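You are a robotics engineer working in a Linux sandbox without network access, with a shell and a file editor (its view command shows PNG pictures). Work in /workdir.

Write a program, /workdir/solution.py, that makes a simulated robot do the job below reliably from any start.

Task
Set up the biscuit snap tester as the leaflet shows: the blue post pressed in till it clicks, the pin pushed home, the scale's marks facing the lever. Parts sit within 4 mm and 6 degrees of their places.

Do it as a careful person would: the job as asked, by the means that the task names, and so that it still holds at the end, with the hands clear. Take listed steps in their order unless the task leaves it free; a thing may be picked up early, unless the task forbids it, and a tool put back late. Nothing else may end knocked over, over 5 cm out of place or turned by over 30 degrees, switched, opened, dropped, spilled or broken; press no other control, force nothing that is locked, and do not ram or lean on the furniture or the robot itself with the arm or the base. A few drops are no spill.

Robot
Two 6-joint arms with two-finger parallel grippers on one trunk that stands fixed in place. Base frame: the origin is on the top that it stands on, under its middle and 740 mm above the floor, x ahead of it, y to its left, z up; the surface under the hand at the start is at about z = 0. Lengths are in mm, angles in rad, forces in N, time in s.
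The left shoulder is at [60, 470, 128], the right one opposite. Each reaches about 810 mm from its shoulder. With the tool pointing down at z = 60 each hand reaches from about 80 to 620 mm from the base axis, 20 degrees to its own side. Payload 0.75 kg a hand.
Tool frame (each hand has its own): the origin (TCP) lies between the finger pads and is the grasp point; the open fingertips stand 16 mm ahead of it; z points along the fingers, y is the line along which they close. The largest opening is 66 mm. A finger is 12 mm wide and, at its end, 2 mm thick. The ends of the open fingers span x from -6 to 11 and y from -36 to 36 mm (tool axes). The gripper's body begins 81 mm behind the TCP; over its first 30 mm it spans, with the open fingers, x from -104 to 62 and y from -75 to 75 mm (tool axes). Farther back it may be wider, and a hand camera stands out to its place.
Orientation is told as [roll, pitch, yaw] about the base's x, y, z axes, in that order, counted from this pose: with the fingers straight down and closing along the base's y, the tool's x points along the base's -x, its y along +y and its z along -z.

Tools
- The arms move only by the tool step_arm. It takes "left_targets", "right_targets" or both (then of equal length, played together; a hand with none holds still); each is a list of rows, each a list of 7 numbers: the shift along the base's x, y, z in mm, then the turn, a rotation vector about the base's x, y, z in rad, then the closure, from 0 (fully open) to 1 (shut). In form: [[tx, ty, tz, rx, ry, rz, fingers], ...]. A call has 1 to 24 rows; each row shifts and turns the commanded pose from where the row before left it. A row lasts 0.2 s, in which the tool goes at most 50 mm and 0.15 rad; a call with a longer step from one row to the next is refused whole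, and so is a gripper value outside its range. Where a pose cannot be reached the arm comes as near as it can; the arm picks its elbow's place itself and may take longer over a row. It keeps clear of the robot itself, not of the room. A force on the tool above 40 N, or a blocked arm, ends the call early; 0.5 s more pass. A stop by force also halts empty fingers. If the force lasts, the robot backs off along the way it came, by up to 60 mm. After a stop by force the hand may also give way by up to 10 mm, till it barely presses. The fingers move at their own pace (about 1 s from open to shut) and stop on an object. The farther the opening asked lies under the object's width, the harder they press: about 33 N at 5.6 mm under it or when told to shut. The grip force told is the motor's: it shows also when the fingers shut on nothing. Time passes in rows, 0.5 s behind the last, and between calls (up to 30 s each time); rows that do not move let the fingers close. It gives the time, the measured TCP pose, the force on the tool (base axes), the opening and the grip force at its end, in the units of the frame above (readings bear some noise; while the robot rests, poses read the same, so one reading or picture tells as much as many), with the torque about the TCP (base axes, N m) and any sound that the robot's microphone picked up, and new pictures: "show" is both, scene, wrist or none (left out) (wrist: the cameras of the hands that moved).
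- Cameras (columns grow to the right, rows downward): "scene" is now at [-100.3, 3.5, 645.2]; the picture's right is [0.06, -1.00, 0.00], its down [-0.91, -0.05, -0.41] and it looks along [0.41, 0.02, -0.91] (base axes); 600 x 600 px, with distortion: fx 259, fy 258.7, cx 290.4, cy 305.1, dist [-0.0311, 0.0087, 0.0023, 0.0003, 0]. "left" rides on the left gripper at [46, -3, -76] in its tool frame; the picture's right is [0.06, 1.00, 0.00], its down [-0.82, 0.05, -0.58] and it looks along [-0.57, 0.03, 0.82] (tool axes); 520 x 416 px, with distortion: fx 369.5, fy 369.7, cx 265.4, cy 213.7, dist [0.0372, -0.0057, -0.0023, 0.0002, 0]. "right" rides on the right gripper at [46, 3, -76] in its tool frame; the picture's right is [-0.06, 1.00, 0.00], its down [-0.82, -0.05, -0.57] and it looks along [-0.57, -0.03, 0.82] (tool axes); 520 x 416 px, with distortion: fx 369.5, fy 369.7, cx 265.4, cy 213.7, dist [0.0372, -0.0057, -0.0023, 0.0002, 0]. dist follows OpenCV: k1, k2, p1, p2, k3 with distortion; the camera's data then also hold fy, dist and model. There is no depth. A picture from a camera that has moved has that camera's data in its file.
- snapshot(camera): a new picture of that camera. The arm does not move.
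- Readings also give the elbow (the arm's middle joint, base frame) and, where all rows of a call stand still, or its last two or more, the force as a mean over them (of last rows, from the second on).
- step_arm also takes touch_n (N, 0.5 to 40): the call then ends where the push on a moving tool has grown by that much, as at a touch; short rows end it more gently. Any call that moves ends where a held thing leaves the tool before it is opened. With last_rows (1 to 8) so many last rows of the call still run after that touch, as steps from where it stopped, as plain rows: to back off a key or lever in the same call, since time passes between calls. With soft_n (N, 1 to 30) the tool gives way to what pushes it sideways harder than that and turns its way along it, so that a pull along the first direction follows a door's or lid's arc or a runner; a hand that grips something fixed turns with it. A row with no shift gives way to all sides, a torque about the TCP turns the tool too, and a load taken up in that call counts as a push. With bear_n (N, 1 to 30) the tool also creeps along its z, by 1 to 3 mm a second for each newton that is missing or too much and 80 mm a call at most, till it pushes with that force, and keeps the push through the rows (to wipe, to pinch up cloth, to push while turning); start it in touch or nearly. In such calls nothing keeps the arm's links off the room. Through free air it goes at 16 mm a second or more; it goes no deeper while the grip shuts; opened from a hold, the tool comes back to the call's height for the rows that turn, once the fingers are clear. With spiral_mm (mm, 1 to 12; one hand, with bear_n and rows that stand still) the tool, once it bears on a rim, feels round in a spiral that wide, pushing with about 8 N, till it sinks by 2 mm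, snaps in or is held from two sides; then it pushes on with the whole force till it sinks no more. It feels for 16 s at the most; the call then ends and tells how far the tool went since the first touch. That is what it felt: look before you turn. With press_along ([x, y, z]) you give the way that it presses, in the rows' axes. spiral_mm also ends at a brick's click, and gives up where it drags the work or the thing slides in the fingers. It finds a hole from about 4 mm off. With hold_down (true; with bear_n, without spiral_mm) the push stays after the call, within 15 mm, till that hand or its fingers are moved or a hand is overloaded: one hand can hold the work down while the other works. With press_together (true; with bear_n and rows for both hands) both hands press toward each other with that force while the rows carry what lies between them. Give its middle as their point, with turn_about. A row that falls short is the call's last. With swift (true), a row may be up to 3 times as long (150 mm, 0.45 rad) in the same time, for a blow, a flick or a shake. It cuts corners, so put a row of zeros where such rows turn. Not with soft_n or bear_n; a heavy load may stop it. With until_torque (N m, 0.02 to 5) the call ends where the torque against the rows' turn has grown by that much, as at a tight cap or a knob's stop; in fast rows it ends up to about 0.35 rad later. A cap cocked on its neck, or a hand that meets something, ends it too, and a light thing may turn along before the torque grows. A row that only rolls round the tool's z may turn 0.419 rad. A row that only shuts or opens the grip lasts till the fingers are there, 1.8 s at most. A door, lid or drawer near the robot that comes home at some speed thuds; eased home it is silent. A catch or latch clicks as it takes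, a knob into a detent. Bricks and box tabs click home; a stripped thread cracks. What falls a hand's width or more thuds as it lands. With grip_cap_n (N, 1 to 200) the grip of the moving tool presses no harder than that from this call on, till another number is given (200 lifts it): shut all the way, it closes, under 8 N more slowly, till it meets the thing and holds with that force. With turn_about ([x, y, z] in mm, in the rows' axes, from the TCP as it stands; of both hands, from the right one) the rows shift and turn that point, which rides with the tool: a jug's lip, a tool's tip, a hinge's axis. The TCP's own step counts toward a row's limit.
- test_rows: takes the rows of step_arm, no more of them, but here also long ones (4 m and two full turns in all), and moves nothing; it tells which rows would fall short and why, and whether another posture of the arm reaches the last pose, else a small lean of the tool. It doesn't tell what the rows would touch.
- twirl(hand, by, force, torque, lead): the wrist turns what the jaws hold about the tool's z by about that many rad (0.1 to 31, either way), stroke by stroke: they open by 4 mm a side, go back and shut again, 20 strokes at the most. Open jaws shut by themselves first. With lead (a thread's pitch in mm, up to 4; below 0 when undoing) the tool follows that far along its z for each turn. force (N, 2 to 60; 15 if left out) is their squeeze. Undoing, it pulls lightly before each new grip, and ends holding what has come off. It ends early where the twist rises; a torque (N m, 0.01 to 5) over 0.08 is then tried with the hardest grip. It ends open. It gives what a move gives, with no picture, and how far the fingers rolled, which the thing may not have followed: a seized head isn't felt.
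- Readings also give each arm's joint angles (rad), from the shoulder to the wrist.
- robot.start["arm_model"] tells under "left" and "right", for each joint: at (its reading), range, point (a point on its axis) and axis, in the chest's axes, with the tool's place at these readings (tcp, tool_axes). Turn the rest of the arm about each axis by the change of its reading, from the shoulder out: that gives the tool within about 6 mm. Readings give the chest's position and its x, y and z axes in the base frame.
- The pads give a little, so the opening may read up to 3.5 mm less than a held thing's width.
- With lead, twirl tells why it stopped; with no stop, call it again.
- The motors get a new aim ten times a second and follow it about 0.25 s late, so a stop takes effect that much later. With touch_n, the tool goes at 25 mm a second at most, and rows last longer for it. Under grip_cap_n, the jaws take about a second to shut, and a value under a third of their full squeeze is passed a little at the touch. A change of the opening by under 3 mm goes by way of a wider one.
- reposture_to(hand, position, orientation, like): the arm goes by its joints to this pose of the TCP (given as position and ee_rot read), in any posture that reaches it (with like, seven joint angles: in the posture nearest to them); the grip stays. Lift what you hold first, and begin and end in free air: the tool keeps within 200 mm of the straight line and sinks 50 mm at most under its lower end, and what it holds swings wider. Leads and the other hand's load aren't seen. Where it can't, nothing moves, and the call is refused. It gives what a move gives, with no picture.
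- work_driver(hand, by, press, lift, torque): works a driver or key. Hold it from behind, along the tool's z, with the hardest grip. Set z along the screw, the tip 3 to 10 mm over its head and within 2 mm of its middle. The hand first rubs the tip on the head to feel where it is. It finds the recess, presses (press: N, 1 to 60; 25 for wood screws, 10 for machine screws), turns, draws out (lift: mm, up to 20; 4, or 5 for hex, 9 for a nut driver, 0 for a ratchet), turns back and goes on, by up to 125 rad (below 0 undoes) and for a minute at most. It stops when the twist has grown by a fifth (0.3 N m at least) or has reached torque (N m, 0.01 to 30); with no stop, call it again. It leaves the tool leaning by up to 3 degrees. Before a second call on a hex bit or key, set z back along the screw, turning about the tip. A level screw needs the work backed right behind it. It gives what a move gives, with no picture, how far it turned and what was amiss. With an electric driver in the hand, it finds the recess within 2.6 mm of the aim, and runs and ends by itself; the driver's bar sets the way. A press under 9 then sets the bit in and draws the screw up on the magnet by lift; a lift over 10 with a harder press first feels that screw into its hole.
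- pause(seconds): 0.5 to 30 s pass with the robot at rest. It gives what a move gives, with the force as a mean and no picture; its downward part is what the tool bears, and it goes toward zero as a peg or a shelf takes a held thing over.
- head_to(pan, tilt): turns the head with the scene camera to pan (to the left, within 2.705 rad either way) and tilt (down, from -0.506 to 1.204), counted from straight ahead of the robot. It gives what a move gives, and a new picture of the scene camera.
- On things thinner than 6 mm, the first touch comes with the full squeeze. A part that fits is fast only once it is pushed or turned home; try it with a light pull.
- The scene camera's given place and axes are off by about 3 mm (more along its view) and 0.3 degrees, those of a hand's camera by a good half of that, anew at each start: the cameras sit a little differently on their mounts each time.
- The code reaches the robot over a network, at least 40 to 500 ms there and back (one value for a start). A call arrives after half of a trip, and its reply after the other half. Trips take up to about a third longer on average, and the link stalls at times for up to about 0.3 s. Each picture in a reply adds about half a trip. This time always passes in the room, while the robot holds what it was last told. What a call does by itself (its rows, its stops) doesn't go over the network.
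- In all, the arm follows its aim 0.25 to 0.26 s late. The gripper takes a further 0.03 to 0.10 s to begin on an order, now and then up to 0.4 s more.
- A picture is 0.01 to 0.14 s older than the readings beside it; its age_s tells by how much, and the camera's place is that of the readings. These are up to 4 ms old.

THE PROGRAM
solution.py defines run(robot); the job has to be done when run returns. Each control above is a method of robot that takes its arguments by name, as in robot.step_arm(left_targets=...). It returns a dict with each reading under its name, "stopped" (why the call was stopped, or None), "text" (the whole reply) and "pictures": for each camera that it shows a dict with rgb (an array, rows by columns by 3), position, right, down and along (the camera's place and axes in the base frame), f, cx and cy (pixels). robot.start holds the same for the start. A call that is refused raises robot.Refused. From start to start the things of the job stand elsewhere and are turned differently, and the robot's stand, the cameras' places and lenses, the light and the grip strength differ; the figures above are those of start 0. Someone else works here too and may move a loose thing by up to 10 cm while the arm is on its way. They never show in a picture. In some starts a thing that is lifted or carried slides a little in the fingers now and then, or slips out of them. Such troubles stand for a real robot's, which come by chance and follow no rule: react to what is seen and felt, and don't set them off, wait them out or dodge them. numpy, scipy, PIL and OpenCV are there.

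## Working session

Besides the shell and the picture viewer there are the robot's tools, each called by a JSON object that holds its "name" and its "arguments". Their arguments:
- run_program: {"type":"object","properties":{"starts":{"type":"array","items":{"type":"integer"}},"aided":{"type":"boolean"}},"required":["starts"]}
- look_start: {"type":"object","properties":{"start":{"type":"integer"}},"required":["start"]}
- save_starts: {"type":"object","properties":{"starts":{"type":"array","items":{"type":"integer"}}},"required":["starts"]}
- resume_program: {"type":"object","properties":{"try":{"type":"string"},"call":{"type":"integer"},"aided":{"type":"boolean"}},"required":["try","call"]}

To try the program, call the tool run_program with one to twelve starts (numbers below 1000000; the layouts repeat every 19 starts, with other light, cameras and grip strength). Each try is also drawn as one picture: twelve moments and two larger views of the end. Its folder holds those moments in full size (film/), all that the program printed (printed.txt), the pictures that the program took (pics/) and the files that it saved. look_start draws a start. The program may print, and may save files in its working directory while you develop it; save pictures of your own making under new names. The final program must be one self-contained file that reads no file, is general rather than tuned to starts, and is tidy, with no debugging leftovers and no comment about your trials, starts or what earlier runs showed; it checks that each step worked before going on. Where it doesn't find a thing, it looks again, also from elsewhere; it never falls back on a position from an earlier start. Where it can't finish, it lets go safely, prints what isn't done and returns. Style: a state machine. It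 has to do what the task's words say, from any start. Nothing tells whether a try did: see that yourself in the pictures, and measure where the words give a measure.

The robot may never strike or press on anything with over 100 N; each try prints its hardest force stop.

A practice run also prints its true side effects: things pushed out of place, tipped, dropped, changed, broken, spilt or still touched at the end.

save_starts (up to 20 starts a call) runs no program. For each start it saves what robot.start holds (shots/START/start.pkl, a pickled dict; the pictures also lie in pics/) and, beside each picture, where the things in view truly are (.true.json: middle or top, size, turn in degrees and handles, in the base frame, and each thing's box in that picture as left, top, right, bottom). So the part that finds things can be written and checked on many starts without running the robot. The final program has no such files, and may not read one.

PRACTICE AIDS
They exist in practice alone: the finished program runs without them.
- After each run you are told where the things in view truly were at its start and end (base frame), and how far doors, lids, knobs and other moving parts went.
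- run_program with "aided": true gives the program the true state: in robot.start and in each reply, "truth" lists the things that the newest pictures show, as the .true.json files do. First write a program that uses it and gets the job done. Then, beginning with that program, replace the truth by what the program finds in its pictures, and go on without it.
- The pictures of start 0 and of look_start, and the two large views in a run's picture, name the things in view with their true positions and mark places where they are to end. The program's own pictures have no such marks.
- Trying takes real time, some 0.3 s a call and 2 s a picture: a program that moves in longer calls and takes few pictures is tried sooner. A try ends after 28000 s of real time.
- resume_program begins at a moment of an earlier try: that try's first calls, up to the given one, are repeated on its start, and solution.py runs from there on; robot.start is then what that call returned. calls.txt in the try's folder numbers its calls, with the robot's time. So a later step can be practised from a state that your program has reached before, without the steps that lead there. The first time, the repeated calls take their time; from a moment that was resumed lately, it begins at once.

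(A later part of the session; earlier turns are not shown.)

```bash
cd /workdir && wc -l src/*.py && ls runs | tail -30 && df -h /workdir | tail -1
```

```text
    98 src/10_math.py
    65 src/15_kinematics.py
   158 src/20_shapes.py
    60 src/21_models.py
   168 src/22_parts.py
   231 src/30_vision.py
    70 src/40_belief.py
    98 src/45_world.py
   263 src/50_arm.py
   151 src/60_plan.py
   126 src/70_eyes.py
   159 src/75_search.py
   215 src/78_fit.py
   390 src/80_job.py
  2252 total
021_start64
021_start68
021_start69
021_start73
022_start68
023_start68
024_start76
024_start77
024_start78
024_start79
024_start80
024_start81
024_start82
024_start84
024_start85
024_start86
024_start89
024_start90
025_start100
025_start101
025_start102
025_start103
025_start106
025_start107
025_start110
025_start95
025_start96
025_start97
025_start98
025_start99
/dev/vda        252G  4.2G   77G   6% /
```

```bash
cd /workdir && cat src/60_plan.py
```

```text
# ---------------------------------------------------------------- which hand, which hold, which way

@dataclass
class Move:
    """One pick and place. A step's part goes to its seat, or to a spot on the table: for another hold, or out of the way."""

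    step: Step
    arm: Arm
    hold: Hold
    spot: np.ndarray = None


class Planner:
    RELAY = 3.0  # what setting a part down on the way costs

    def __init__(self, world, arms):
        self.world, self.arms, self.shunned = world, arms, []

    def shun(self, arm, tool):
        """Makes tool poses like one that has failed dearer."""
        self.shunned.append((self.arms.index(arm), tool))

    def costs(self, part, places, choices, step=None, around=True):
        """What it costs to hold a part at some places, or to do a step there, by place, arm, twin and hold."""
        twins = KINDS[kind_of(part)].twins
        tools = np.asarray(places)[:, None, None] @ twins[:, None] @ np.array([hold.T for hold in choices])
        lean = np.arctan2(-tools[..., 2, 0], -tools[..., 2, 2]) / DEG
        cost = (lean / 45) ** 2 + 8 * tools[..., 2, 1] ** 2 + np.where(tools[..., 2, 2] < (-0.6 if step else -0.53), 0, np.inf)
        hover = 30 * Z
        if step:
            cost += 2 * ramp(lean, 10, 45) ** 2 + 8 * ramp(lean, 0, -45) ** 1.5
            hover = places[0][:3, :3] @ step.way * -(step.depth + 10)
        cost = np.stack([cost + np.maximum(arm.chain.strain(tools), arm.chain.strain(pose(hover) @ tools))
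                         for arm in self.arms], 1)
        for a, tool in self.shunned:
            cost[:, a] += 2 * np.exp(-(((tools - tool) / (0.2, 0.2, 0.2, 30)) ** 2).sum((-1, -2)))
        for k, hold in enumerate(choices):
            balls, fit = hand_balls(hold.width + 4), np.isfinite(cost[..., k]).any(1)
            poses, crowding = tools[:, :, k][fit], np.zeros(fit.shape)
            body = balls[balls[:, 3] > 10]
            tips, rest = np.where(lowest(poses, balls) > 1.2, 10.0, 0), lowest(poses, body)
            if around:
                tips = np.minimum(tips, self.world.room(poses, balls, [part], 10.0))
                rest = np.minimum(rest, self.world.room(poses, body, [part], 20.0))
            crowding[fit] = np.where((tips > 0.5) & (rest > 3), 2 * ramp(tips, 10, 0) ** 2 + 2 * ramp(rest, 20, 3) ** 2, np.inf)
            if step:
                crowding[fit] += 5 * ramp(self.outlook(pose(hover) @ poses, hold, step), 450, 50) ** 2
            cost[..., k] += crowding[:, None]
        return cost

    def outlook(self, tools, hold, step):
        """About how many pixels of edges to steer a step by the camera has in view from these tool poses."""
        world, arm = self.world, self.arms[0]
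        marks = np.concatenate([carry(world.pose(name), part_balls(kind_of(name))[:, :3]) for name in ("base", *step.marks)])
        mount, points = world.pose(arm.camera, arm.side), (marks - tools[:, None, :3, 3]) @ tools[:, :3, :3]
        rays = carry(inv(mount), points)
        shown = (np.abs(rays[..., :2]) < (0.66, 0.52) * rays[..., 2:]).all(-1)
        for screen, back in ((fingers(hold.width), np.eye(4)), (SHAPES[kind_of(step.part)], hold.T)):
            shown[shown] = ~screen.hides(carry(back, mount[:3, 3]), carry(back, points[shown]), 1)
        return (1500 * shown / norm(rays)).sum(-1)

    def spots(self, part, rests=None):
        """Free places on the table for the part in its resting poses, with a cost for tight ones."""
        kind = kind_of(part)
        fallen = kind != "pin" and self.world.pose(part)[2, 2] < 0.7
        places = np.array([pose((x, y, 0)) @ T for rest in rests or RESTS[kind][:None if fallen else 1]
                           for T in headings(kind, rest, 30 if fallen else 20)
                           for x, y in product(range(70, 460, 35), range(-350, 351, 35))])
        gaps = self.world.room(places, part_balls(kind), [part], 45.0)
        return places[gaps > 22], ramp(gaps[gaps > 22], 45, 22)

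    def parking(self, move, least=0, rests=None):
        """The best spot for setting down a move's part, at least this far from where it is; None if there is none."""
        part, hand = move.step.part, self.arms.index(move.arm)
        spots, tight = self.spots(part, rests)
        ways = norm(spots[:, :3, 3] - self.world.middle(part))
        costs = self.costs(part, spots, [move.hold], around=False)[:, hand].min((1, 2)) + tight + ways / 300 + 5 * (ways < least)
        return next((spot for spot in spots[np.argsort(costs)[:200]] if self.costs(part, [spot], [move.hold])[0, hand].min() < 5), None)

    def plan(self, step, arm=None):
        """The next move that brings a part toward its seat, or None. An arm that is given is preferred."""
        for _ in range(25):
            move = self.cheapest(step, arm) or self.toppling(step, arm) or self.clearing(step, arm)
            if move is None or move.arm.reaches(self.world.pose(move.step.part) @ move.hold.T):
                return move
            self.shun(move.arm, self.world.pose(move.step.part) @ move.hold.T)
        return None

    def picks(self, part, arm):
        """What it costs to pick a part up, by arm, twin and hold."""
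        choices, changes = KINDS[kind_of(part)].holds, [[[arm not in (None, other)]] for other in self.arms]
        return self.costs(part, [self.world.pose(part)], choices)[0] + [hold.cost for hold in choices] + changes

    def choice(self, step, costs):
        """The move that costs least, with the indices of its arm and hold."""
        kind, (a, twin, k) = KINDS[kind_of(step.part)], np.unravel_index(costs.argmin(), costs.shape)
        return Move(step, self.arms[a], Hold(kind.twins[twin] @ kind.holds[k].T, kind.holds[k].width, costs.min())), (a, k)

    def cheapest(self, step, arm):
        picks = self.picks(step.part, arm)
        onward = self.costs(step.part, [self.world.seat(step)], KINDS[kind_of(step.part)].holds, step)[0].min(1)
        stops = np.full(onward.shape, -1)
        if np.isfinite(picks.min()) and (picks + onward[:, None]).min() > self.RELAY + 1:
            spots, tight = self.spots(step.part)
            onward, stops = self.relays(step.part, picks.min(1), onward, spots, tight)
        move, index = self.choice(step, picks + onward[:, None])
        if stops[index] >= 0:
            move.spot = spots[stops[index]]
        return move if np.isfinite(move.hold.cost) else None

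    def toppling(self, step, arm):
        """A move that sets a part down aslant, so that it tips onto another side; None if it cannot be picked up."""
        move, _ = self.choice(step, self.picks(step.part, arm))
        if np.isfinite(move.hold.cost):
            tilts = [rotvec(DOWN @ rot(roll * DEG * X) @ move.hold.T[:3, :3].T) / DEG for roll in (-57, 57)]
            move.spot = self.parking(move, rests=[raised(rest, 4) for rest in resting(kind_of(step.part), *tilts)])
        return None if move.spot is None else move

    def clearing(self, step, arm):
        """A move that takes the nearest loose neighbour out of a part's way, or None."""
        world, above = self.world, self.world.middle(step.part) + 40 * Z
        loose = [other for other in STEPS if other is not step and world.known(other.part) and not world.parent[other.part]]
        for other in sorted(loose, key=lambda other: norm(world.middle(other.part) - above)):
            move, _ = self.choice(other, self.picks(other.part, arm))
            if np.isfinite(move.hold.cost) and norm(world.middle(other.part) - above) < 100:
                move.spot = self.parking(move, 200)
                return None if move.spot is None else move
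        return None

    def relays(self, part, picks, direct, spots, tight):
        """For each arm and hold, the cost of the way on with up to two stops, and the spot of the first stop."""
        choices = KINDS[kind_of(part)].holds
        extra = np.array([hold.cost for hold in choices])
        there, checked = self.costs(part, spots, choices, around=False).min(2), set()
        while True:
            onward, stops, tables = direct, np.full(direct.shape, -1), []
            for _ in range(2):
                afresh = (there + onward + extra).reshape(len(spots), -1)
                through = there + (afresh.min(1) + tight + self.RELAY)[:, None, None]
                tables.append((stops.ravel(), afresh.argmin(1)))
                stops = np.where(through.min(0) < direct, through.argmin(0), -1)
                onward = np.minimum(through.min(0), direct)
            first = stops.ravel()[(picks + onward).argmin()]
            later, best = tables[1]
            unchecked = list({first, later[best[first]]} - checked - {-1}) if first >= 0 else []
            if not unchecked:
                return onward, stops
            there[unchecked] = self.costs(part, spots[unchecked], choices).min(2)
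            checked.update(unchecked)
```

```bash
cd /workdir && cat src/80_job.py
```

```text
# ---------------------------------------------------------------- the state machine

class State(Enum):
    SURVEY = auto()
    CHOOSE = auto()
    CALIBRATE = auto()
    SEEK = auto()
    READ_SCALE = auto()
    APPROACH = auto()
    GRASP = auto()
    CARRY = auto()
    SET_DOWN = auto()
    FIT = auto()
    RELEASE = auto()
    CHECK = auto()
    PRESS_POST = auto()
    RECOVER = auto()
    FINISH = auto()
    END = auto()


class Job:
    """Each state is a method that returns the next state."""

    PLACES = np.array(list(product((110, 300, 490), range(-480, 481, 240), [0])))  # where the hands look for lost things
    MOST_TRIES, MOST_UPSETS, MOST_PRESSES = 16, 20, 3

    def __init__(self, robot):
        self.robot, self.world = robot, World()
        self.arms = [Arm(robot, self.world, side) for side in ("left", "right")]
        self.planner = Planner(self.world, self.arms)
        self.done, self.doubtful, self.arm, self.move = [], [], self.arms[0], None
        self.goal = self.step = STEPS[0]  # the step that is due, and the one whose part is being handled
        self.places = sorted(self.PLACES, key=lambda place: norm(place - self.PLACES.mean(0)))
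        self.surveyed = self.scale_read = False
        self.tries = self.misfits = self.upsets = self.presses = 0

    def run(self, state=State.SURVEY):
        while state is not State.END:
            try:
                state = getattr(self, state.name.lower())()
            except (Stopped, self.robot.Refused):
                self.upsets += 1
                state = State.RECOVER if self.upsets <= self.MOST_UPSETS else State.FINISH

    @property
    def part(self):
        return self.step.part

    def use(self, arm):
        """Gives one arm the table, and parks the other."""
        self.arm = self.arms[arm is self.arms[0]]
        self.arm.park()
        self.arm = arm

    def view(self, point, distance, lean=-10, unlike=()):
        """Picks the nearer arm that can look at a point, and returns its pose for that; None if neither can."""
        for arm in sorted(self.arms, key=lambda arm: norm(arm.chain.shoulder - point) - 150 * (arm is self.arm)):
            tool = viewpoint(arm, point, distance, lean, unlike)
            if tool is not None:
                self.use(arm)
                return tool
        return None

    def lose(self, name):
        """Starts a search for a thing, outward from where it was last. The head is not asked twice about a part."""
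        self.surveyed, self.scale_read = name in self.world.strayed, self.scale_read and name != "scale"
        self.world.lose(name)
        last = self.world.middle(name) * (1, 1, 0)
        self.places = [last] + sorted(self.PLACES, key=lambda place: norm(place - last))
        return State.SEEK

    def search(self, sight):
        search = Search(sight)
        for name in THINGS:
            if name in self.world.missing and search.find(name) and name in self.world.strayed:
                sight.sees_turned(name)

    def rise(self, tool):
        """How far a tool must go up from around the part till its fingertips are over it."""
        top = carry(self.world.pose(self.part), SHAPES[kind_of(self.part)].point)[:, 2].max()
        return max(top - lowest(tool, hand_balls(66)), 0)

    def lookout(self, tool):
        """The tool raised and drawn back, so that the camera has the whole part in view."""
        tool = withdrawn(tool, self.rise(tool) + 28)
        camera = carry(tool, self.world.pose(self.arm.camera, self.arm.side)[:3, 3])
        middle = self.world.middle(self.part)
        if self.part == "lever":
            middle = np.r_[tool[:2, 3], middle[2]]
        ray, back = tool[:3, :3] @ rot(-22 * DEG * Y) @ Z, unit(np.cross(Z, tool[:3, 1]))
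        aimed = camera + ray * (middle[2] - camera[2]) / ray[2]
        tools = [pose(back * way) @ tool for way in np.linspace(np.clip((middle - aimed) @ back, 0, 110), 0, 6)]
        return tools[np.minimum(self.arm.gaps([self.arm.solve(T) for T in tools], [self.part]), 12).argmax()]

    def opening(self, tool):
        """As wide an opening around the part as the things beside it allow."""
        width = self.move.hold.width
        balls = hand_balls(width + 4)
        room = min(self.world.room(tool, balls, [self.part], 12.0), max(lowest(tool, balls), 1) / (abs(tool[2, 1]) + 0.01))
        return min(width + 2 * np.clip(room + 1, 3.5, 10), 66)

    def holding(self):
        return max(self.move.hold.width - 5, 1.5) < self.arm.width < self.move.hold.width + 2.5

    def put_back(self):
        self.move.spot = self.planner.parking(self.move)
        return State.FINISH if self.move.spot is None else State.CARRY

    def survey(self):
        """Looks over the table with the head, the arms out of the way."""
        for self.arm in self.arms:
            self.arm.park()
        for pan in (0, 0.5, -0.5):
            if self.world.missing:
                self.search(overview(self.robot, self.world, pan, 1.0))
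        self.surveyed = True
        return State.CHOOSE

    def choose(self):
        """Plans the next move of the first part that is not yet in its place."""
        if self.world.missing - {"leaflet"} and self.places:
            return State.SEEK
        if "pivot" in self.done and not self.world.clicked:
            return State.PRESS_POST if self.presses < self.MOST_PRESSES and self.world.known("pivot") else State.FINISH
        step = next((step for step in STEPS if step.part not in self.done), None)
        if step is None:
            return State.FINISH
        if step is not self.goal:
            self.tries = self.misfits = 0
        self.goal = self.step = step
        if not (self.world.known(self.part) and self.world.known(step.host)) or self.tries >= self.MOST_TRIES:
            return State.FINISH
        if self.part == "scale" and not self.scale_read:
            return State.READ_SCALE
        self.move = self.planner.plan(step)
        if self.move is None:
            self.tries += 3
            return self.lose(self.part)
        self.step = self.move.step
        self.use(self.move.arm)
        return State.APPROACH if self.arm.calibrated else State.CALIBRATE

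    def calibrate(self):
        """Learns the camera's mount from the fingers, and the errors of the joints from a large thing."""
        arm, world, ways, good = self.arm, self.world, [], 0
        for name, lean in product(("base", "holder"), (-15, 10, 0)):
            tool = viewpoint(arm, world.pose(name)[:3, 3], 290, lean, ways) if world.known(name) and good < 2 else None
            if tool is None:
                continue
            ways.append(tool[:3, 0])
            arm.travel(tool, margin=35)
            sight = glance(arm)
            found = match(sight.picture, fingers(66), world.pose(arm.side, arm.camera), spread(2, 0.2))
            if found.score > 0.6:
                sight.trust(arm.side, found)
            good += sight.see_laden(name, world.riders(name), least=0.72)
        arm.calibrated = good > 0
        if arm.calibrated:
            return State.CHOOSE
        self.tries += 3
        world.missing.add("base")
        return State.SURVEY if self.tries < self.MOST_TRIES else State.FINISH

    def seek(self):
        """Looks for what is missing with a hand's camera, at one more place."""
        tool = self.view(self.places[0], 280, -15)
        if tool is not None:
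            if not self.arm.calibrated:
                return State.CALIBRATE
            self.arm.travel(tool)
            self.search(glance(self.arm))
        self.places.pop(0)
        return State.SURVEY if self.world.missing - {"leaflet"} and not self.surveyed else State.CHOOSE

    def read_scale(self):
        """Finds out which side of the scale bears the marks."""
        world, T = self.world, self.world.pose("scale")
        tool = self.view(world.middle("scale"), 220, 5, [T[:3, 0], -T[:3, 0]] + [self.arm.pose[:3, 0]] * self.tries)
        if tool is None:
            return State.FINISH
        if not self.arm.calibrated:
            return State.CALIBRATE
        self.arm.travel(tool)
        self.tries += 1
        sight = glance(self.arm)
        if not sight.see("scale", 4 * SHOVE):
            return self.lose("scale")
        band = sight.sees_band()
        self.scale_read = band is not None
        if self.scale_read and band != (world.pose(self.arm.camera, "scale")[1, 3] < 0):
            world.local["scale"] = world.local["scale"] @ turn(np.pi * Z)
        return State.CHOOSE

    def approach(self):
        """Looks at the part and its neighbours from close by, and plans again with what shows."""
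        arm, world, cradle = self.arm, self.world, self.world.parent[self.part]
        self.tries += 1
        for _ in range(2):
            arm.travel(self.lookout(world.pose(self.part) @ self.move.hold.T))
            sight = glance(arm)
            in_place = cradle not in CRADLES or sight.see_laden(cradle, world.riders(cradle))
            sight.sees_turned(self.part)
            if not sight.see(self.part, spread((8, 8, 0.3), (0.3, 0.3, 12))):
                return self.lose(self.part if in_place or self.tries > 2 else cradle)
            for name in set(world.things([self.part, cradle, *self.done])) & set(THINGS):
                if norm(world.middle(name) - world.middle(self.part)) < 90 + SHAPES[kind_of(name)].radius:
                    sight.see(name, least=0.75)
            before, self.move = self.move.hold.T, self.planner.plan(self.goal, arm)
            if self.move is None or self.move.arm is not arm or self.move.step is not self.step:
                return State.CHOOSE
            if norm(offset(self.move.hold.T, before)[3:]) < 25 * DEG:
                break
        return State.GRASP

    def grasp(self):
        """Lowers the fingers around the part, centres them by sight, shuts them and lifts."""
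        arm, world, hold = self.arm, self.world, self.move.hold
        tool = world.pose(self.part) @ hold.T
        inside = hold.width < 4  # a finger in the cup goes in along its own length
        above, opening = withdrawn(tool, self.rise(tool) + 10, inside), self.opening(tool)
        arm.closure = 1 - opening / 66
        arm.glide(raised(above, 6))
        arm.trim(PADS, above @ PADS, (3, 1.5, 5, 2, 3, 2), tries=3)
        arm.glide(withdrawn(tool, 5, inside), pace=0.5)
        sight = glance(arm)
        if not sight.sees_turned(self.part) and sight.see(self.part, SHOVE):
            arm.trim(PADS, world.pose(self.part) @ hold.T @ PADS, (0.9, 0.6, 0.8, 1.0, 2.0, 1.2))
            arm.shut(12 if self.part == "biscuit" else 200)
            if self.holding():
                arm.load = self.part
                world.strayed.discard(self.part)
                world.attach(self.part, arm.side)
                world.loosen(self.part, about(PADS[:3, 3] - arm.held[:3, 3], spread((0.5, 0.7, 0.4), (1.2, 1.0, 1.5))))
                if Fitting(arm, self.step).engaged():
                    self.move.spot = None
                    return State.FIT
                arm.glide(raised(arm.pose, 22), pace=0.4)
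                return State.CARRY
            arm.open(opening)
            self.planner.shun(arm, tool)
        arm.glide(above)
        arm.closure = 0.0
        return State.CHOOSE

    def carry(self):
        """Takes the part to just before its seat or spot, and looks how it lies in the fingers."""
        arm, world, fitting, final = self.arm, self.world, Fitting(self.arm, self.step), self.move.spot is None
        place, hold = fitting.seat if final else self.move.spot, self.move.hold
        costs = self.planner.costs(self.part, [place], [hold], self.step if final else None)[0, self.arms.index(arm), :, 0]
        twin = KINDS[kind_of(self.part)].twins[costs.argmin()]
        world.local[self.part], hold.T = world.local[self.part] @ inv(twin), twin @ hold.T
        arm.travel((fitting.before(self.step.depth + 22) if final else raised(place, 22)) @ inv(arm.held))
        if not self.holding():
            return State.RECOVER
        if not final:
            glance(arm).see_load(arm)
            return State.SET_DOWN
        if fitting.look():
            return State.FIT
        self.lose("base")
        return self.put_back()

    def set_down(self):
        """Lowers the part onto its spot till it sinks no more."""
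        arm, spot = self.arm, self.move.spot
        arm.trim(arm.held, raised(spot, 5), (2, 2, 2, 1.2, 1.2, 3), 4)
        for _ in range(5):
            height = self.world.pose(self.part)[2, 3] - spot[2, 3]
            arm.press(arm.held, raised(spot, min(height - 2, 1)), -0.3 * Z)
            if height < 2.5 and self.world.pose(self.part)[2, 3] - spot[2, 3] > height - 1:
                break
        return State.RELEASE

    def fit(self):
        fitting = Fitting(self.arm, self.step)
        if fitting.run():
            return State.RELEASE
        fitting.back_out()
        fitting.look()
        return State.RELEASE if fitting.engaged(5) else self.put_back()

    def release(self):
        """Lets go and draws the hand back to where it sees the part."""
        arm = self.arm
        arm.ease(-3 * Z * (self.part == "pivot" and self.world.clicked))
        self.world.attach(self.part, None)
        arm.load = None
        arm.open(min(self.opening(arm.pose), self.move.hold.width + 14))
        tool = arm.pose
        arm.glide(withdrawn(tool, self.rise(tool) + 12), pace=0.5)
        arm.closure = 0.0
        side = None
        if self.part == "lever":
            T = self.world.pose("lever")
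            side = viewpoint(arm, carry(T, -90 * X), 190, 0, (T[:3, 0], -T[:3, 0]))
        arm.travel(self.lookout(tool) if side is None else side)
        return State.CHECK

    def check(self):
        """Looks whether the part stayed where it was put; in doubt, from a second side too."""
        arm, world, spot = self.arm, self.world, self.move.spot
        if spot is not None:
            world.stand(self.part, pose(offset(world.pose(self.part), spot)[:3] * (1, 1, 0)) @ spot, 2, 4)
            return State.CHOOSE if glance(arm).see(self.part, SHOVE, 6 * SHOVE) else self.lose(self.part)
        fitting, allowed = Fitting(arm, self.step), min(0.75 + 0.15 * self.misfits, 1)
        misfit = fitting.misfit()
        if misfit is None or (misfit > allowed and self.part not in ("lever", "pin")):
            tool = viewpoint(arm, world.middle(self.part), 190, 10, [arm.pose[:3, 0]])
            if tool is not None:
                arm.travel(tool)
                misfit = fitting.misfit()
        if misfit is None:
            return self.lose(self.part)
        self.misfits += misfit >= allowed
        if misfit < allowed:
            self.done.append(self.part)
        elif misfit < 1.8 and self.misfits >= 5:
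            self.done.append(self.part)
            self.doubtful.append(self.part)
        return State.CHOOSE

    def press_post(self):
        """Presses on the blue post with the shut fingers till its catch takes."""
        world, self.presses = self.world, self.presses + 1
        costs = self.planner.costs("pivot", [world.pose("pivot")], PRESSES)[0]
        if np.isinf(costs.min()):
            return State.FINISH
        a, twin, k = np.unravel_index(costs.argmin(), costs.shape)
        self.use(self.arms[a])
        arm, tool = self.arm, KINDS["pivot"].twins[twin] @ PRESSES[k].T
        if not arm.calibrated:
            return State.CALIBRATE
        arm.travel(raised(world.pose("pivot") @ tool, 40))
        sight = glance(arm)
        if not (sight.see("base", SHOVE) and sight.see("pivot", spread((1, 1, 8), 3))):
            return self.lose("base")
        top, arm.closure = world.pose("pivot") @ tool @ TIPS, 0.97
        arm.trim(TIPS, raised(top, 4), (2, 2, 2, 3, 3, 5), 4)
        for force in (0.5, 2, 3, 4, 6, 9, 13):
            if not world.clicked:
                arm.press(TIPS, raised(top, min((arm.pose @ TIPS - top)[2, 3] - 3, 0)), -force * Z)
        arm.glide(raised(arm.pose, 30), pace=0.4)
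        arm.closure = 0.0
        if world.clicked:
            world.put("pivot", "base", pose(SEATS["pivot"]), spread(0.4, 0.5))
            self.presses = 0
        return State.CHOOSE

    def recover(self):
        """After a stop or a lost grip: gets the hand free, then goes on from what it still holds."""
        arm, part = self.arm, self.arm.load
        self.planner.shun(arm, arm.pose if part or self.move is None else self.world.pose(self.part) @ self.move.hold.T)
        arm.ease()
        if part and self.holding():
            fitting = Fitting(arm, self.step)
            self.tries += 1
            if fitting.engaged(5):
                return State.RELEASE
            if fitting.engaged(-7):
                fitting.back_out()
            arm.glide(raised(arm.pose, 20), pace=0.4)
            return State.CARRY if self.tries % 3 else self.put_back()
        if part:
            self.world.attach(part, None)
            arm.load = None
        arm.open(arm.width + 10)
        arm.glide(raised(arm.pose, max(120 - lowest(arm.pose, arm.balls()), 20)), pace=0.5)
        arm.closure = 0.0
        return self.lose(part) if part else State.CHOOSE

    def finish(self):
        """Lets go of any load on what lies under it, parks the arms and tells what is left."""
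        for arm in self.arms:
            with suppress(Stopped, self.robot.Refused):
                if arm.load:
                    arm.send([arm.solve(raised(arm.pose, -lowest(arm.pose, arm.balls())))], pace=0.2, touch_n=12)
            with suppress(Stopped, self.robot.Refused):
                arm.load = None
                arm.open(arm.width + 10)
                arm.park()
        left = [step.part for step in STEPS if step.part not in self.done]
        left += [f"{part} (not quite in place)" for part in self.doubtful] + ["the blue post's click"] * (not self.world.clicked)
        print("Not done: " + ", ".join(left) if left else "The tester is set up.")
        return State.END


def run(robot):
    Job(robot).run()
```

```bash
cd /workdir && cat src/22_parts.py src/45_world.py
```

```text
# ---------------------------------------------------------------- how the parts are held and where they go

PAD_X, TIP_Z = 3.4, 16.3  # the fingers' middle line and their ends in the tool frame
PADS, TIPS = pose((PAD_X, 0, 8)), pose((PAD_X, 0, TIP_Z))
LEANS = (-45, -35, -25, -15, -5, 5, 12, 19, 26, 33, 39, 45)


@dataclass
class Hold:
    """A way to hold a part: the tool's pose in the part's frame, the width gripped, and how poor a hold it is."""

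    T: np.ndarray
    width: float
    cost: float


def holds(width, point, depths, yaws=(0,), back=0.0, cost=0.0, leans=LEANS, rolls=(0,)):
    """Holds whose fingers pass through a point, at every lean; a lean above zero lowers the camera."""
    return [Hold(pose(point, rot(X * roll * DEG) @ rot(Z * yaw * DEG) @ DOWN) @ pose(back * X, rot(-Y * lean * DEG))
                 @ pose((-PAD_X, 0, depth - TIP_Z)), width, cost + 0.08 * (max(depths) - depth))
            for roll, yaw, lean, depth in product(rolls, yaws, leans, depths)]


def rightings(width, heights, depths, yaws=(0,)):
    """Holds for a part that has fallen over."""
    leans = [way * lean for way in (-1, 1) for lean in (45, 67, 90, 130)]
    return [hold for z in heights for hold in holds(width, (0, 0, z), depths, yaws, 0, 1.5, leans)]


def pinches():
    """Holds on an end wall of the cup, for when it lies on its side."""
    return [hold for side, way in product((-1, 1), repeat=2)
            for hold in holds(3, (33.5, 6 * side, 23), (2,), (90 * way,), 0, 1.5, (45 * side * way,))]


def rollings(width, point, depth, roll):
    """Holds for a part that has rolled over about its length."""
    return holds(width, point, (depth,), (0, 180), 0, 1.5, (-15, 0, 15), (-roll, roll))


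def spins(axis, count):
    return np.array([turn(axis * 2 * np.pi * k / count) for k in range(count)])


@dataclass
class Kind:
    """A kind of part: the turns that leave it the same, and its holds."""

    twins: np.ndarray
    holds: list


def weight(width, height):
    twins = np.r_[spins(Z, 24), pose(height * Z) @ turn(np.pi * X) @ spins(Z, 24)]
    return Kind(twins, holds(width, (0, 0, 6), (4.5, 3, 1.5)) + holds(width, (0, 0, 6), (4,), cost=1.5, leans=(90,)))


KINDS = {
    "cup": Kind(spins(Z, 2), holds(38, (0, 0, 23), (6, 4), back=14)
                + rightings(38, (14,), (0,)) + rollings(28, (0, 0, 14), -8, 90) + pinches()),
    "support": Kind(spins(Z, 2), holds(12, (0, 0, 35), (5,), back=6) + holds(44, (0, 0, 32), (10,), (90,), cost=0.4)
                    + rightings(44, (10, 25), (0.5,), (90,)) + rightings(12, (22,), (6, -8))
                    + rollings(40, (0, 0, 20), 2, 90)),
    "guide": Kind(spins(Z, 2), holds(28, (0, 0, 52), (16,)) + holds(16, (0, 0, 40), (12,), (90,), cost=0.2)
                  + rightings(28, (10, 25, 42, 70), (2.5,)) + rightings(16, (10, 36, 70), (7, -6), (90,))),
    "pivot": Kind(spins(Z, 2), holds(32, (0, 0, 52), (16,)) + holds(26, (0, 0, 50), (14,), (90,), cost=0.2)
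                  + rightings(32, (10, 25, 45), (7, -4)) + rightings(26, (10, 45), (10, -6), (90,))),
    "biscuit": Kind(spins(Z, 2), holds(29, (0, 0, 5.5), (9, 3, 1), (90,))),
    "lever": Kind(spins(Z, 1), holds(12, (-14, 0, 0), (11,), (0, 180))
                  + rollings(18, (-14, 0, 0), 3.5, 90) + rollings(21.6, (-14, 0, 0), 2.1, 57)
                  + rollings(12, (-14, 0, 0), 1, 180)),
    "pin": Kind(spins(Y, 36), holds(18, (0, -10, 0), (5,), (90,))),
    "scale": Kind(spins(Z, 1), holds(6, (0, 0, 68), (16,), (0, 180), back=8)
                  + holds(44, (0, 0, 65), (16,), (90, 270), cost=0.4)
                  + rightings(44, (14,), (2,), (90, 270)) + rightings(44, (50,), (1,), (90, 270))),
    "carrier": Kind(spins(Z, 24), holds(8, (0, 0, 38), (14,)) + holds(52, (0, 0, 14), (3,), cost=1.5, leans=(-95, -70, 70, 95))),
    "large": weight(50, 12), "medium": weight(37, 11.8), "small": weight(28, 10.6),
}
WEIGHTS = {"lever": 0.9, "large": 1.0, "medium": 0.5, "small": 0.25}  # N, of the parts that bend an arm
PRESSES = holds(2, (0, 11.4, 87), (0,), (90, 270))  # the shut fingers on a prong of the blue post


@dataclass
class Step:
    """A step of the leaflet: a part, the thing that takes it, its seat there, and its way in from the first touch."""

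    part: str
    host: str
    seat: tuple
    depth: float
    marks: tuple = ()  # seated parts to steer by, besides the base
    way: tuple = (0, 0, -1)


STEPS = (
    Step("cup", "base", (0, 0, 8), 12),
    Step("support 1", "base", (0, 31, 8), 12, ("cup",)),
    Step("support 2", "base", (0, -31, 8), 12, ("cup", "support 1")),
    Step("guide", "base", (68, 0, 8), 12, ("support 1", "support 2")),
    Step("pivot", "base", (-115, 0, 8), 12),
    Step("biscuit", "base", (0, 0, 48), 5, ("support 1", "support 2", "guide")),
    Step("lever", "base", (-11.5, 0, 80), 24, ("pivot", "guide", "support 1", "support 2")),
    Step("pin", "pivot", (0, -16, 72), 38, ("pivot", "lever"), (0, 1, 0)),
    Step("scale", "base", (118, 44, 8), 12, ("guide",)),
    Step("carrier", "lever", (129.5, 0, -3), 12, ("guide", "scale", "lever")),
    Step("large", "carrier", (0, 0, 16), 44, ("guide", "scale", "carrier")),
    Step("medium", "carrier", (0, 0, 28), 32, ("guide", "scale", "large")),
    Step("small", "carrier", (0, 0, 39.8), 20.2, ("guide", "scale", "large", "medium")),
)
SEATS = {step.part: step.seat for step in STEPS}
THINGS = ("base", "leaflet", "holder", "rest", "cup", "scale", "pivot", "guide", "support 1", "support 2",
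          "large", "medium", "small", "carrier", "lever", "pin", "biscuit")  # the easiest to find come first


def kind_of(name):
    return name.split()[0]


@cache
def hand_balls(opening):
    """Balls (x, y, z, radius) in the tool frame that cover the fingers, the gripper, its camera and the wrist."""
    balls = [(*(a + (b - a) * share), 0.7 + 5 * share) for finger in fingers(opening).solids
             for b, a in zip(*finger.corners) for share in (0, 0.1, 0.2, 0.35, 0.5, 0.65, 0.8, 1)]
    balls += [(x, y, -88, 17) for x in (-12, 22) for y in range(-60, 61, 20)]
    balls += [(x, y, z, 17) for x in (-89, -68, -45) for y in (-12, 12) for z in (-98, -125)]
    balls += [(50, y, z, 17) for y in (-10, 10) for z in (-86, -105)]
    return np.array(balls + [(0, 0, z, 38) for z in (-130, -165, -200)])


@cache
def part_balls(kind):
    points = SHAPES[kind].point
    _, first = np.unique(np.round(points / 7), axis=0, return_index=True)
    return np.c_[points[first], np.zeros(len(first))]


def resting(kind, *tilts):
    """The poses in which a part lies on the table when tilted by these rotation vectors (degrees)."""
    poses = [turn(np.array(tilt) * DEG) for tilt in tilts]
    return [pose(-Z * carry(T, SHAPES[kind].point)[:, 2].min()) @ T for T in poses]


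RESTS = {
    "cup": resting("cup", 0 * X, 90 * X, 90 * Y),
    "support": resting("support", 0 * X, 90 * X, 90 * Y),
    "guide": resting("guide", 0 * X, 90 * Y, 90 * X),
    "pivot": resting("pivot", 0 * X, 90 * Y, 90 * X),
    "lever": resting("lever", -4.6 * Y, Y + 90 * X, Y - 90 * X, 180 * X),
    "pin": resting("pin", -7.5 * X, 90 * X),
    "scale": resting("scale", 0 * X, 93.6 * X, -93.6 * X, 90 * Y),
    "carrier": resting("carrier", 0 * X, 28.6 * X, 116.6 * X),
    **{kind: resting(kind, 0 * X, 90 * X) for kind in ("large", "medium", "small")},
}
RESTS.update({kind: [np.eye(4)] for kind in SHAPES if kind not in RESTS})
LIKENESSES = {  # turns about a part's middle that leave it looking much the same
    "cup": spins(X, 2), "support": spins(Y, 4), "guide": spins(X, 2), "pivot": spins(X, 2),
    "scale": [np.eye(4)] + [turn(np.pi * rest[2, :3]) for rest in RESTS["scale"][1:3]],
    "lever": [pose(6 * Z) @ end @ roll @ pose(-6 * Z) for end in spins(Z, 2) for roll in spins(X, 12)],
}


def headings(kind, rest, pitch):
    """A resting pose turned about the vertical in steps of pitch degrees, without repeats."""
    twins = KINDS[kind].twins if kind in KINDS else spins(Z, 1)
    repeats = ((rest @ twins)[:, 2, :3] @ rest[2, :3] > 0.9999).sum()
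    return [turn(Z * angle * DEG) @ rest for angle in np.arange(0, 359 / repeats if repeats < 5 else 1, pitch)]


class World(Belief):
    """The belief, with the shapes of the things in it."""

    def __init__(self):
        super().__init__()
        self.missing, self.strayed, self.clicked = set(THINGS), set(), False
        for name in ("mast", "head") + THINGS:
            self.put(name, None, pose((300 * X - 1000 * Z) * (name in THINGS)), spread(0, 0))
        self.put("scene", "head", np.eye(4), spread((3, 3, 5), 0.35))
        for cradle, riders in CRADLES.items():
            for name, place in riders.items():
                self.put(name, cradle, pose(place), spread((0.8, 1, 0.5), (0.7, 0.7, 1 if name == "lever" else 6)))
                self.missing.discard(name)

    def hear(self, sounds):
        """The blue post's catch snaps as it takes, and pops as it lets go."""
        for sound in re.findall("snap|click|pop", str(sounds)):
            self.clicked = sound != "pop"

    def known(self, name):
        return name is None or (name not in self.missing and self.known(self.parent[name]))

    def things(self, skip=(), lost=False):
        """The things whose places are known; with lost, also those that may still be where they were last."""
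        return [name for name in self.rows if kind_of(name) in SHAPES and name not in skip and (lost or self.known(name))]

    def riders(self, name):
        """The parts that lie on a thing, or on one of those."""
        first = [other for other in THINGS if self.parent[other] == name and other not in self.missing]
        return first + [rider for other in first for rider in self.riders(other)]

    def laden(self, name, riders):
        """The shape of a thing together with some parts that lie on it."""
        shape = SHAPES[kind_of(name)]
        parts = [(SHAPES[kind_of(other)], self.pose(other, name)[:3, 3]) for other in riders]
        blocks = [block.moved(place, part.colour) for part, place in parts for block in part.solids + part.hollows]
        return Shape(shape.colour, *shape.solids, *shape.hollows, *blocks) if blocks else shape

    def seat(self, step):
        return self.pose(step.host) @ pose(step.seat)

    def middle(self, name):
        return carry(self.pose(name), SHAPES[kind_of(name)].middle)

    def leeways(self, name, T):
        """How far a thing at this pose may be tilted and raised: not at all, or by what a strayed part touches."""
        shape, axes = SHAPES[kind_of(name)], np.kron(np.eye(2), T[:3, :3])
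        yield spread(0, 0)
        if name in self.strayed and self.room(T, part_balls(kind_of(name)), [name]) < 10:
            tilts = np.minimum(9 / norm(skew(shape.high - shape.middle)) / DEG, 12)
            yield axes @ about(shape.middle, spread(4, tilts)) @ axes.T

    def stand(self, name, T, shift, angle):
        """Puts a thing on the table, known to within a shift (mm) and a turn (degrees)."""
        self.put(name, None, T, spread((shift, shift, 0.15), (0.1, 0.1, angle)))
        self.missing.discard(name)

    def settle(self, name):
        """No strayed part lies deeper than the table: where it seems so, the belief is put right."""
        if name in self.strayed and self.parent[name] is None:
            sunk = -lowest(self.pose(name), part_balls(kind_of(name)))
            self.fuse(name, None, raised(self.pose(name), sunk), spread(3 * Z * (sunk > 0.3), 0))

    def lose(self, name):
        """Marks a thing as missing. Lost near its cradle or its seat, it may well lie in there."""
        self.missing.add(name)
        self.strayed |= {name} & set(SEATS)
        haunts = [(step.host, step.seat, 60) for step in STEPS if step.part == name]
        for host, place, near in haunts + [(cradle, riders[name], 120) for cradle, riders in CRADLES.items() if name in riders]:
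            if norm((self.pose(name, host)[:3, 3] - place)[:2]) < near:
                self.put(name, host, pose(place), spread(1, 1.5))
                break

    def floors(self, point):
        """The heights of what a part may lie on at this place."""
        blocks = [(block, carry(inv(self.pose(name)), point)) for name in self.things() if name in FLOORS
                  for block in SHAPES[name].solids]
        return {block.high[2] for block, (x, y, _) in blocks if block.distance(np.r_[x, y, block.high[2]]) < 15} or {0}

    def room(self, poses, balls, skip=(), enough=40.0):
        """For each pose, the least gap between the balls that ride on it and the things, up to enough."""
        poses = np.asarray(poses)
        points = balls[:, :3] @ np.swapaxes(poses[..., :3, :3], -1, -2) + poses[..., None, :3, 3]
        radii = np.broadcast_to(balls[:, 3], points.shape[:-1])
        gaps = np.full(radii.shape, enough)
        for name in self.things(skip, lost=True):
            shape, local = SHAPES[kind_of(name)], carry(inv(self.pose(name)), points)
            near = np.maximum(shape.low - local, local - shape.high).max(-1) < gaps + radii
            if near.any():
                gaps[near] = np.minimum(gaps[near], shape.distance(local[near]) - radii[near])
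        return gaps.min(-1)


def lowest(poses, balls):
    """For each pose, the height over the table of the balls that ride on it."""
    return (poses[..., 2, :3] @ balls[:, :3].T - balls[:, 3]).min(-1) + poses[..., 2, 3]
```

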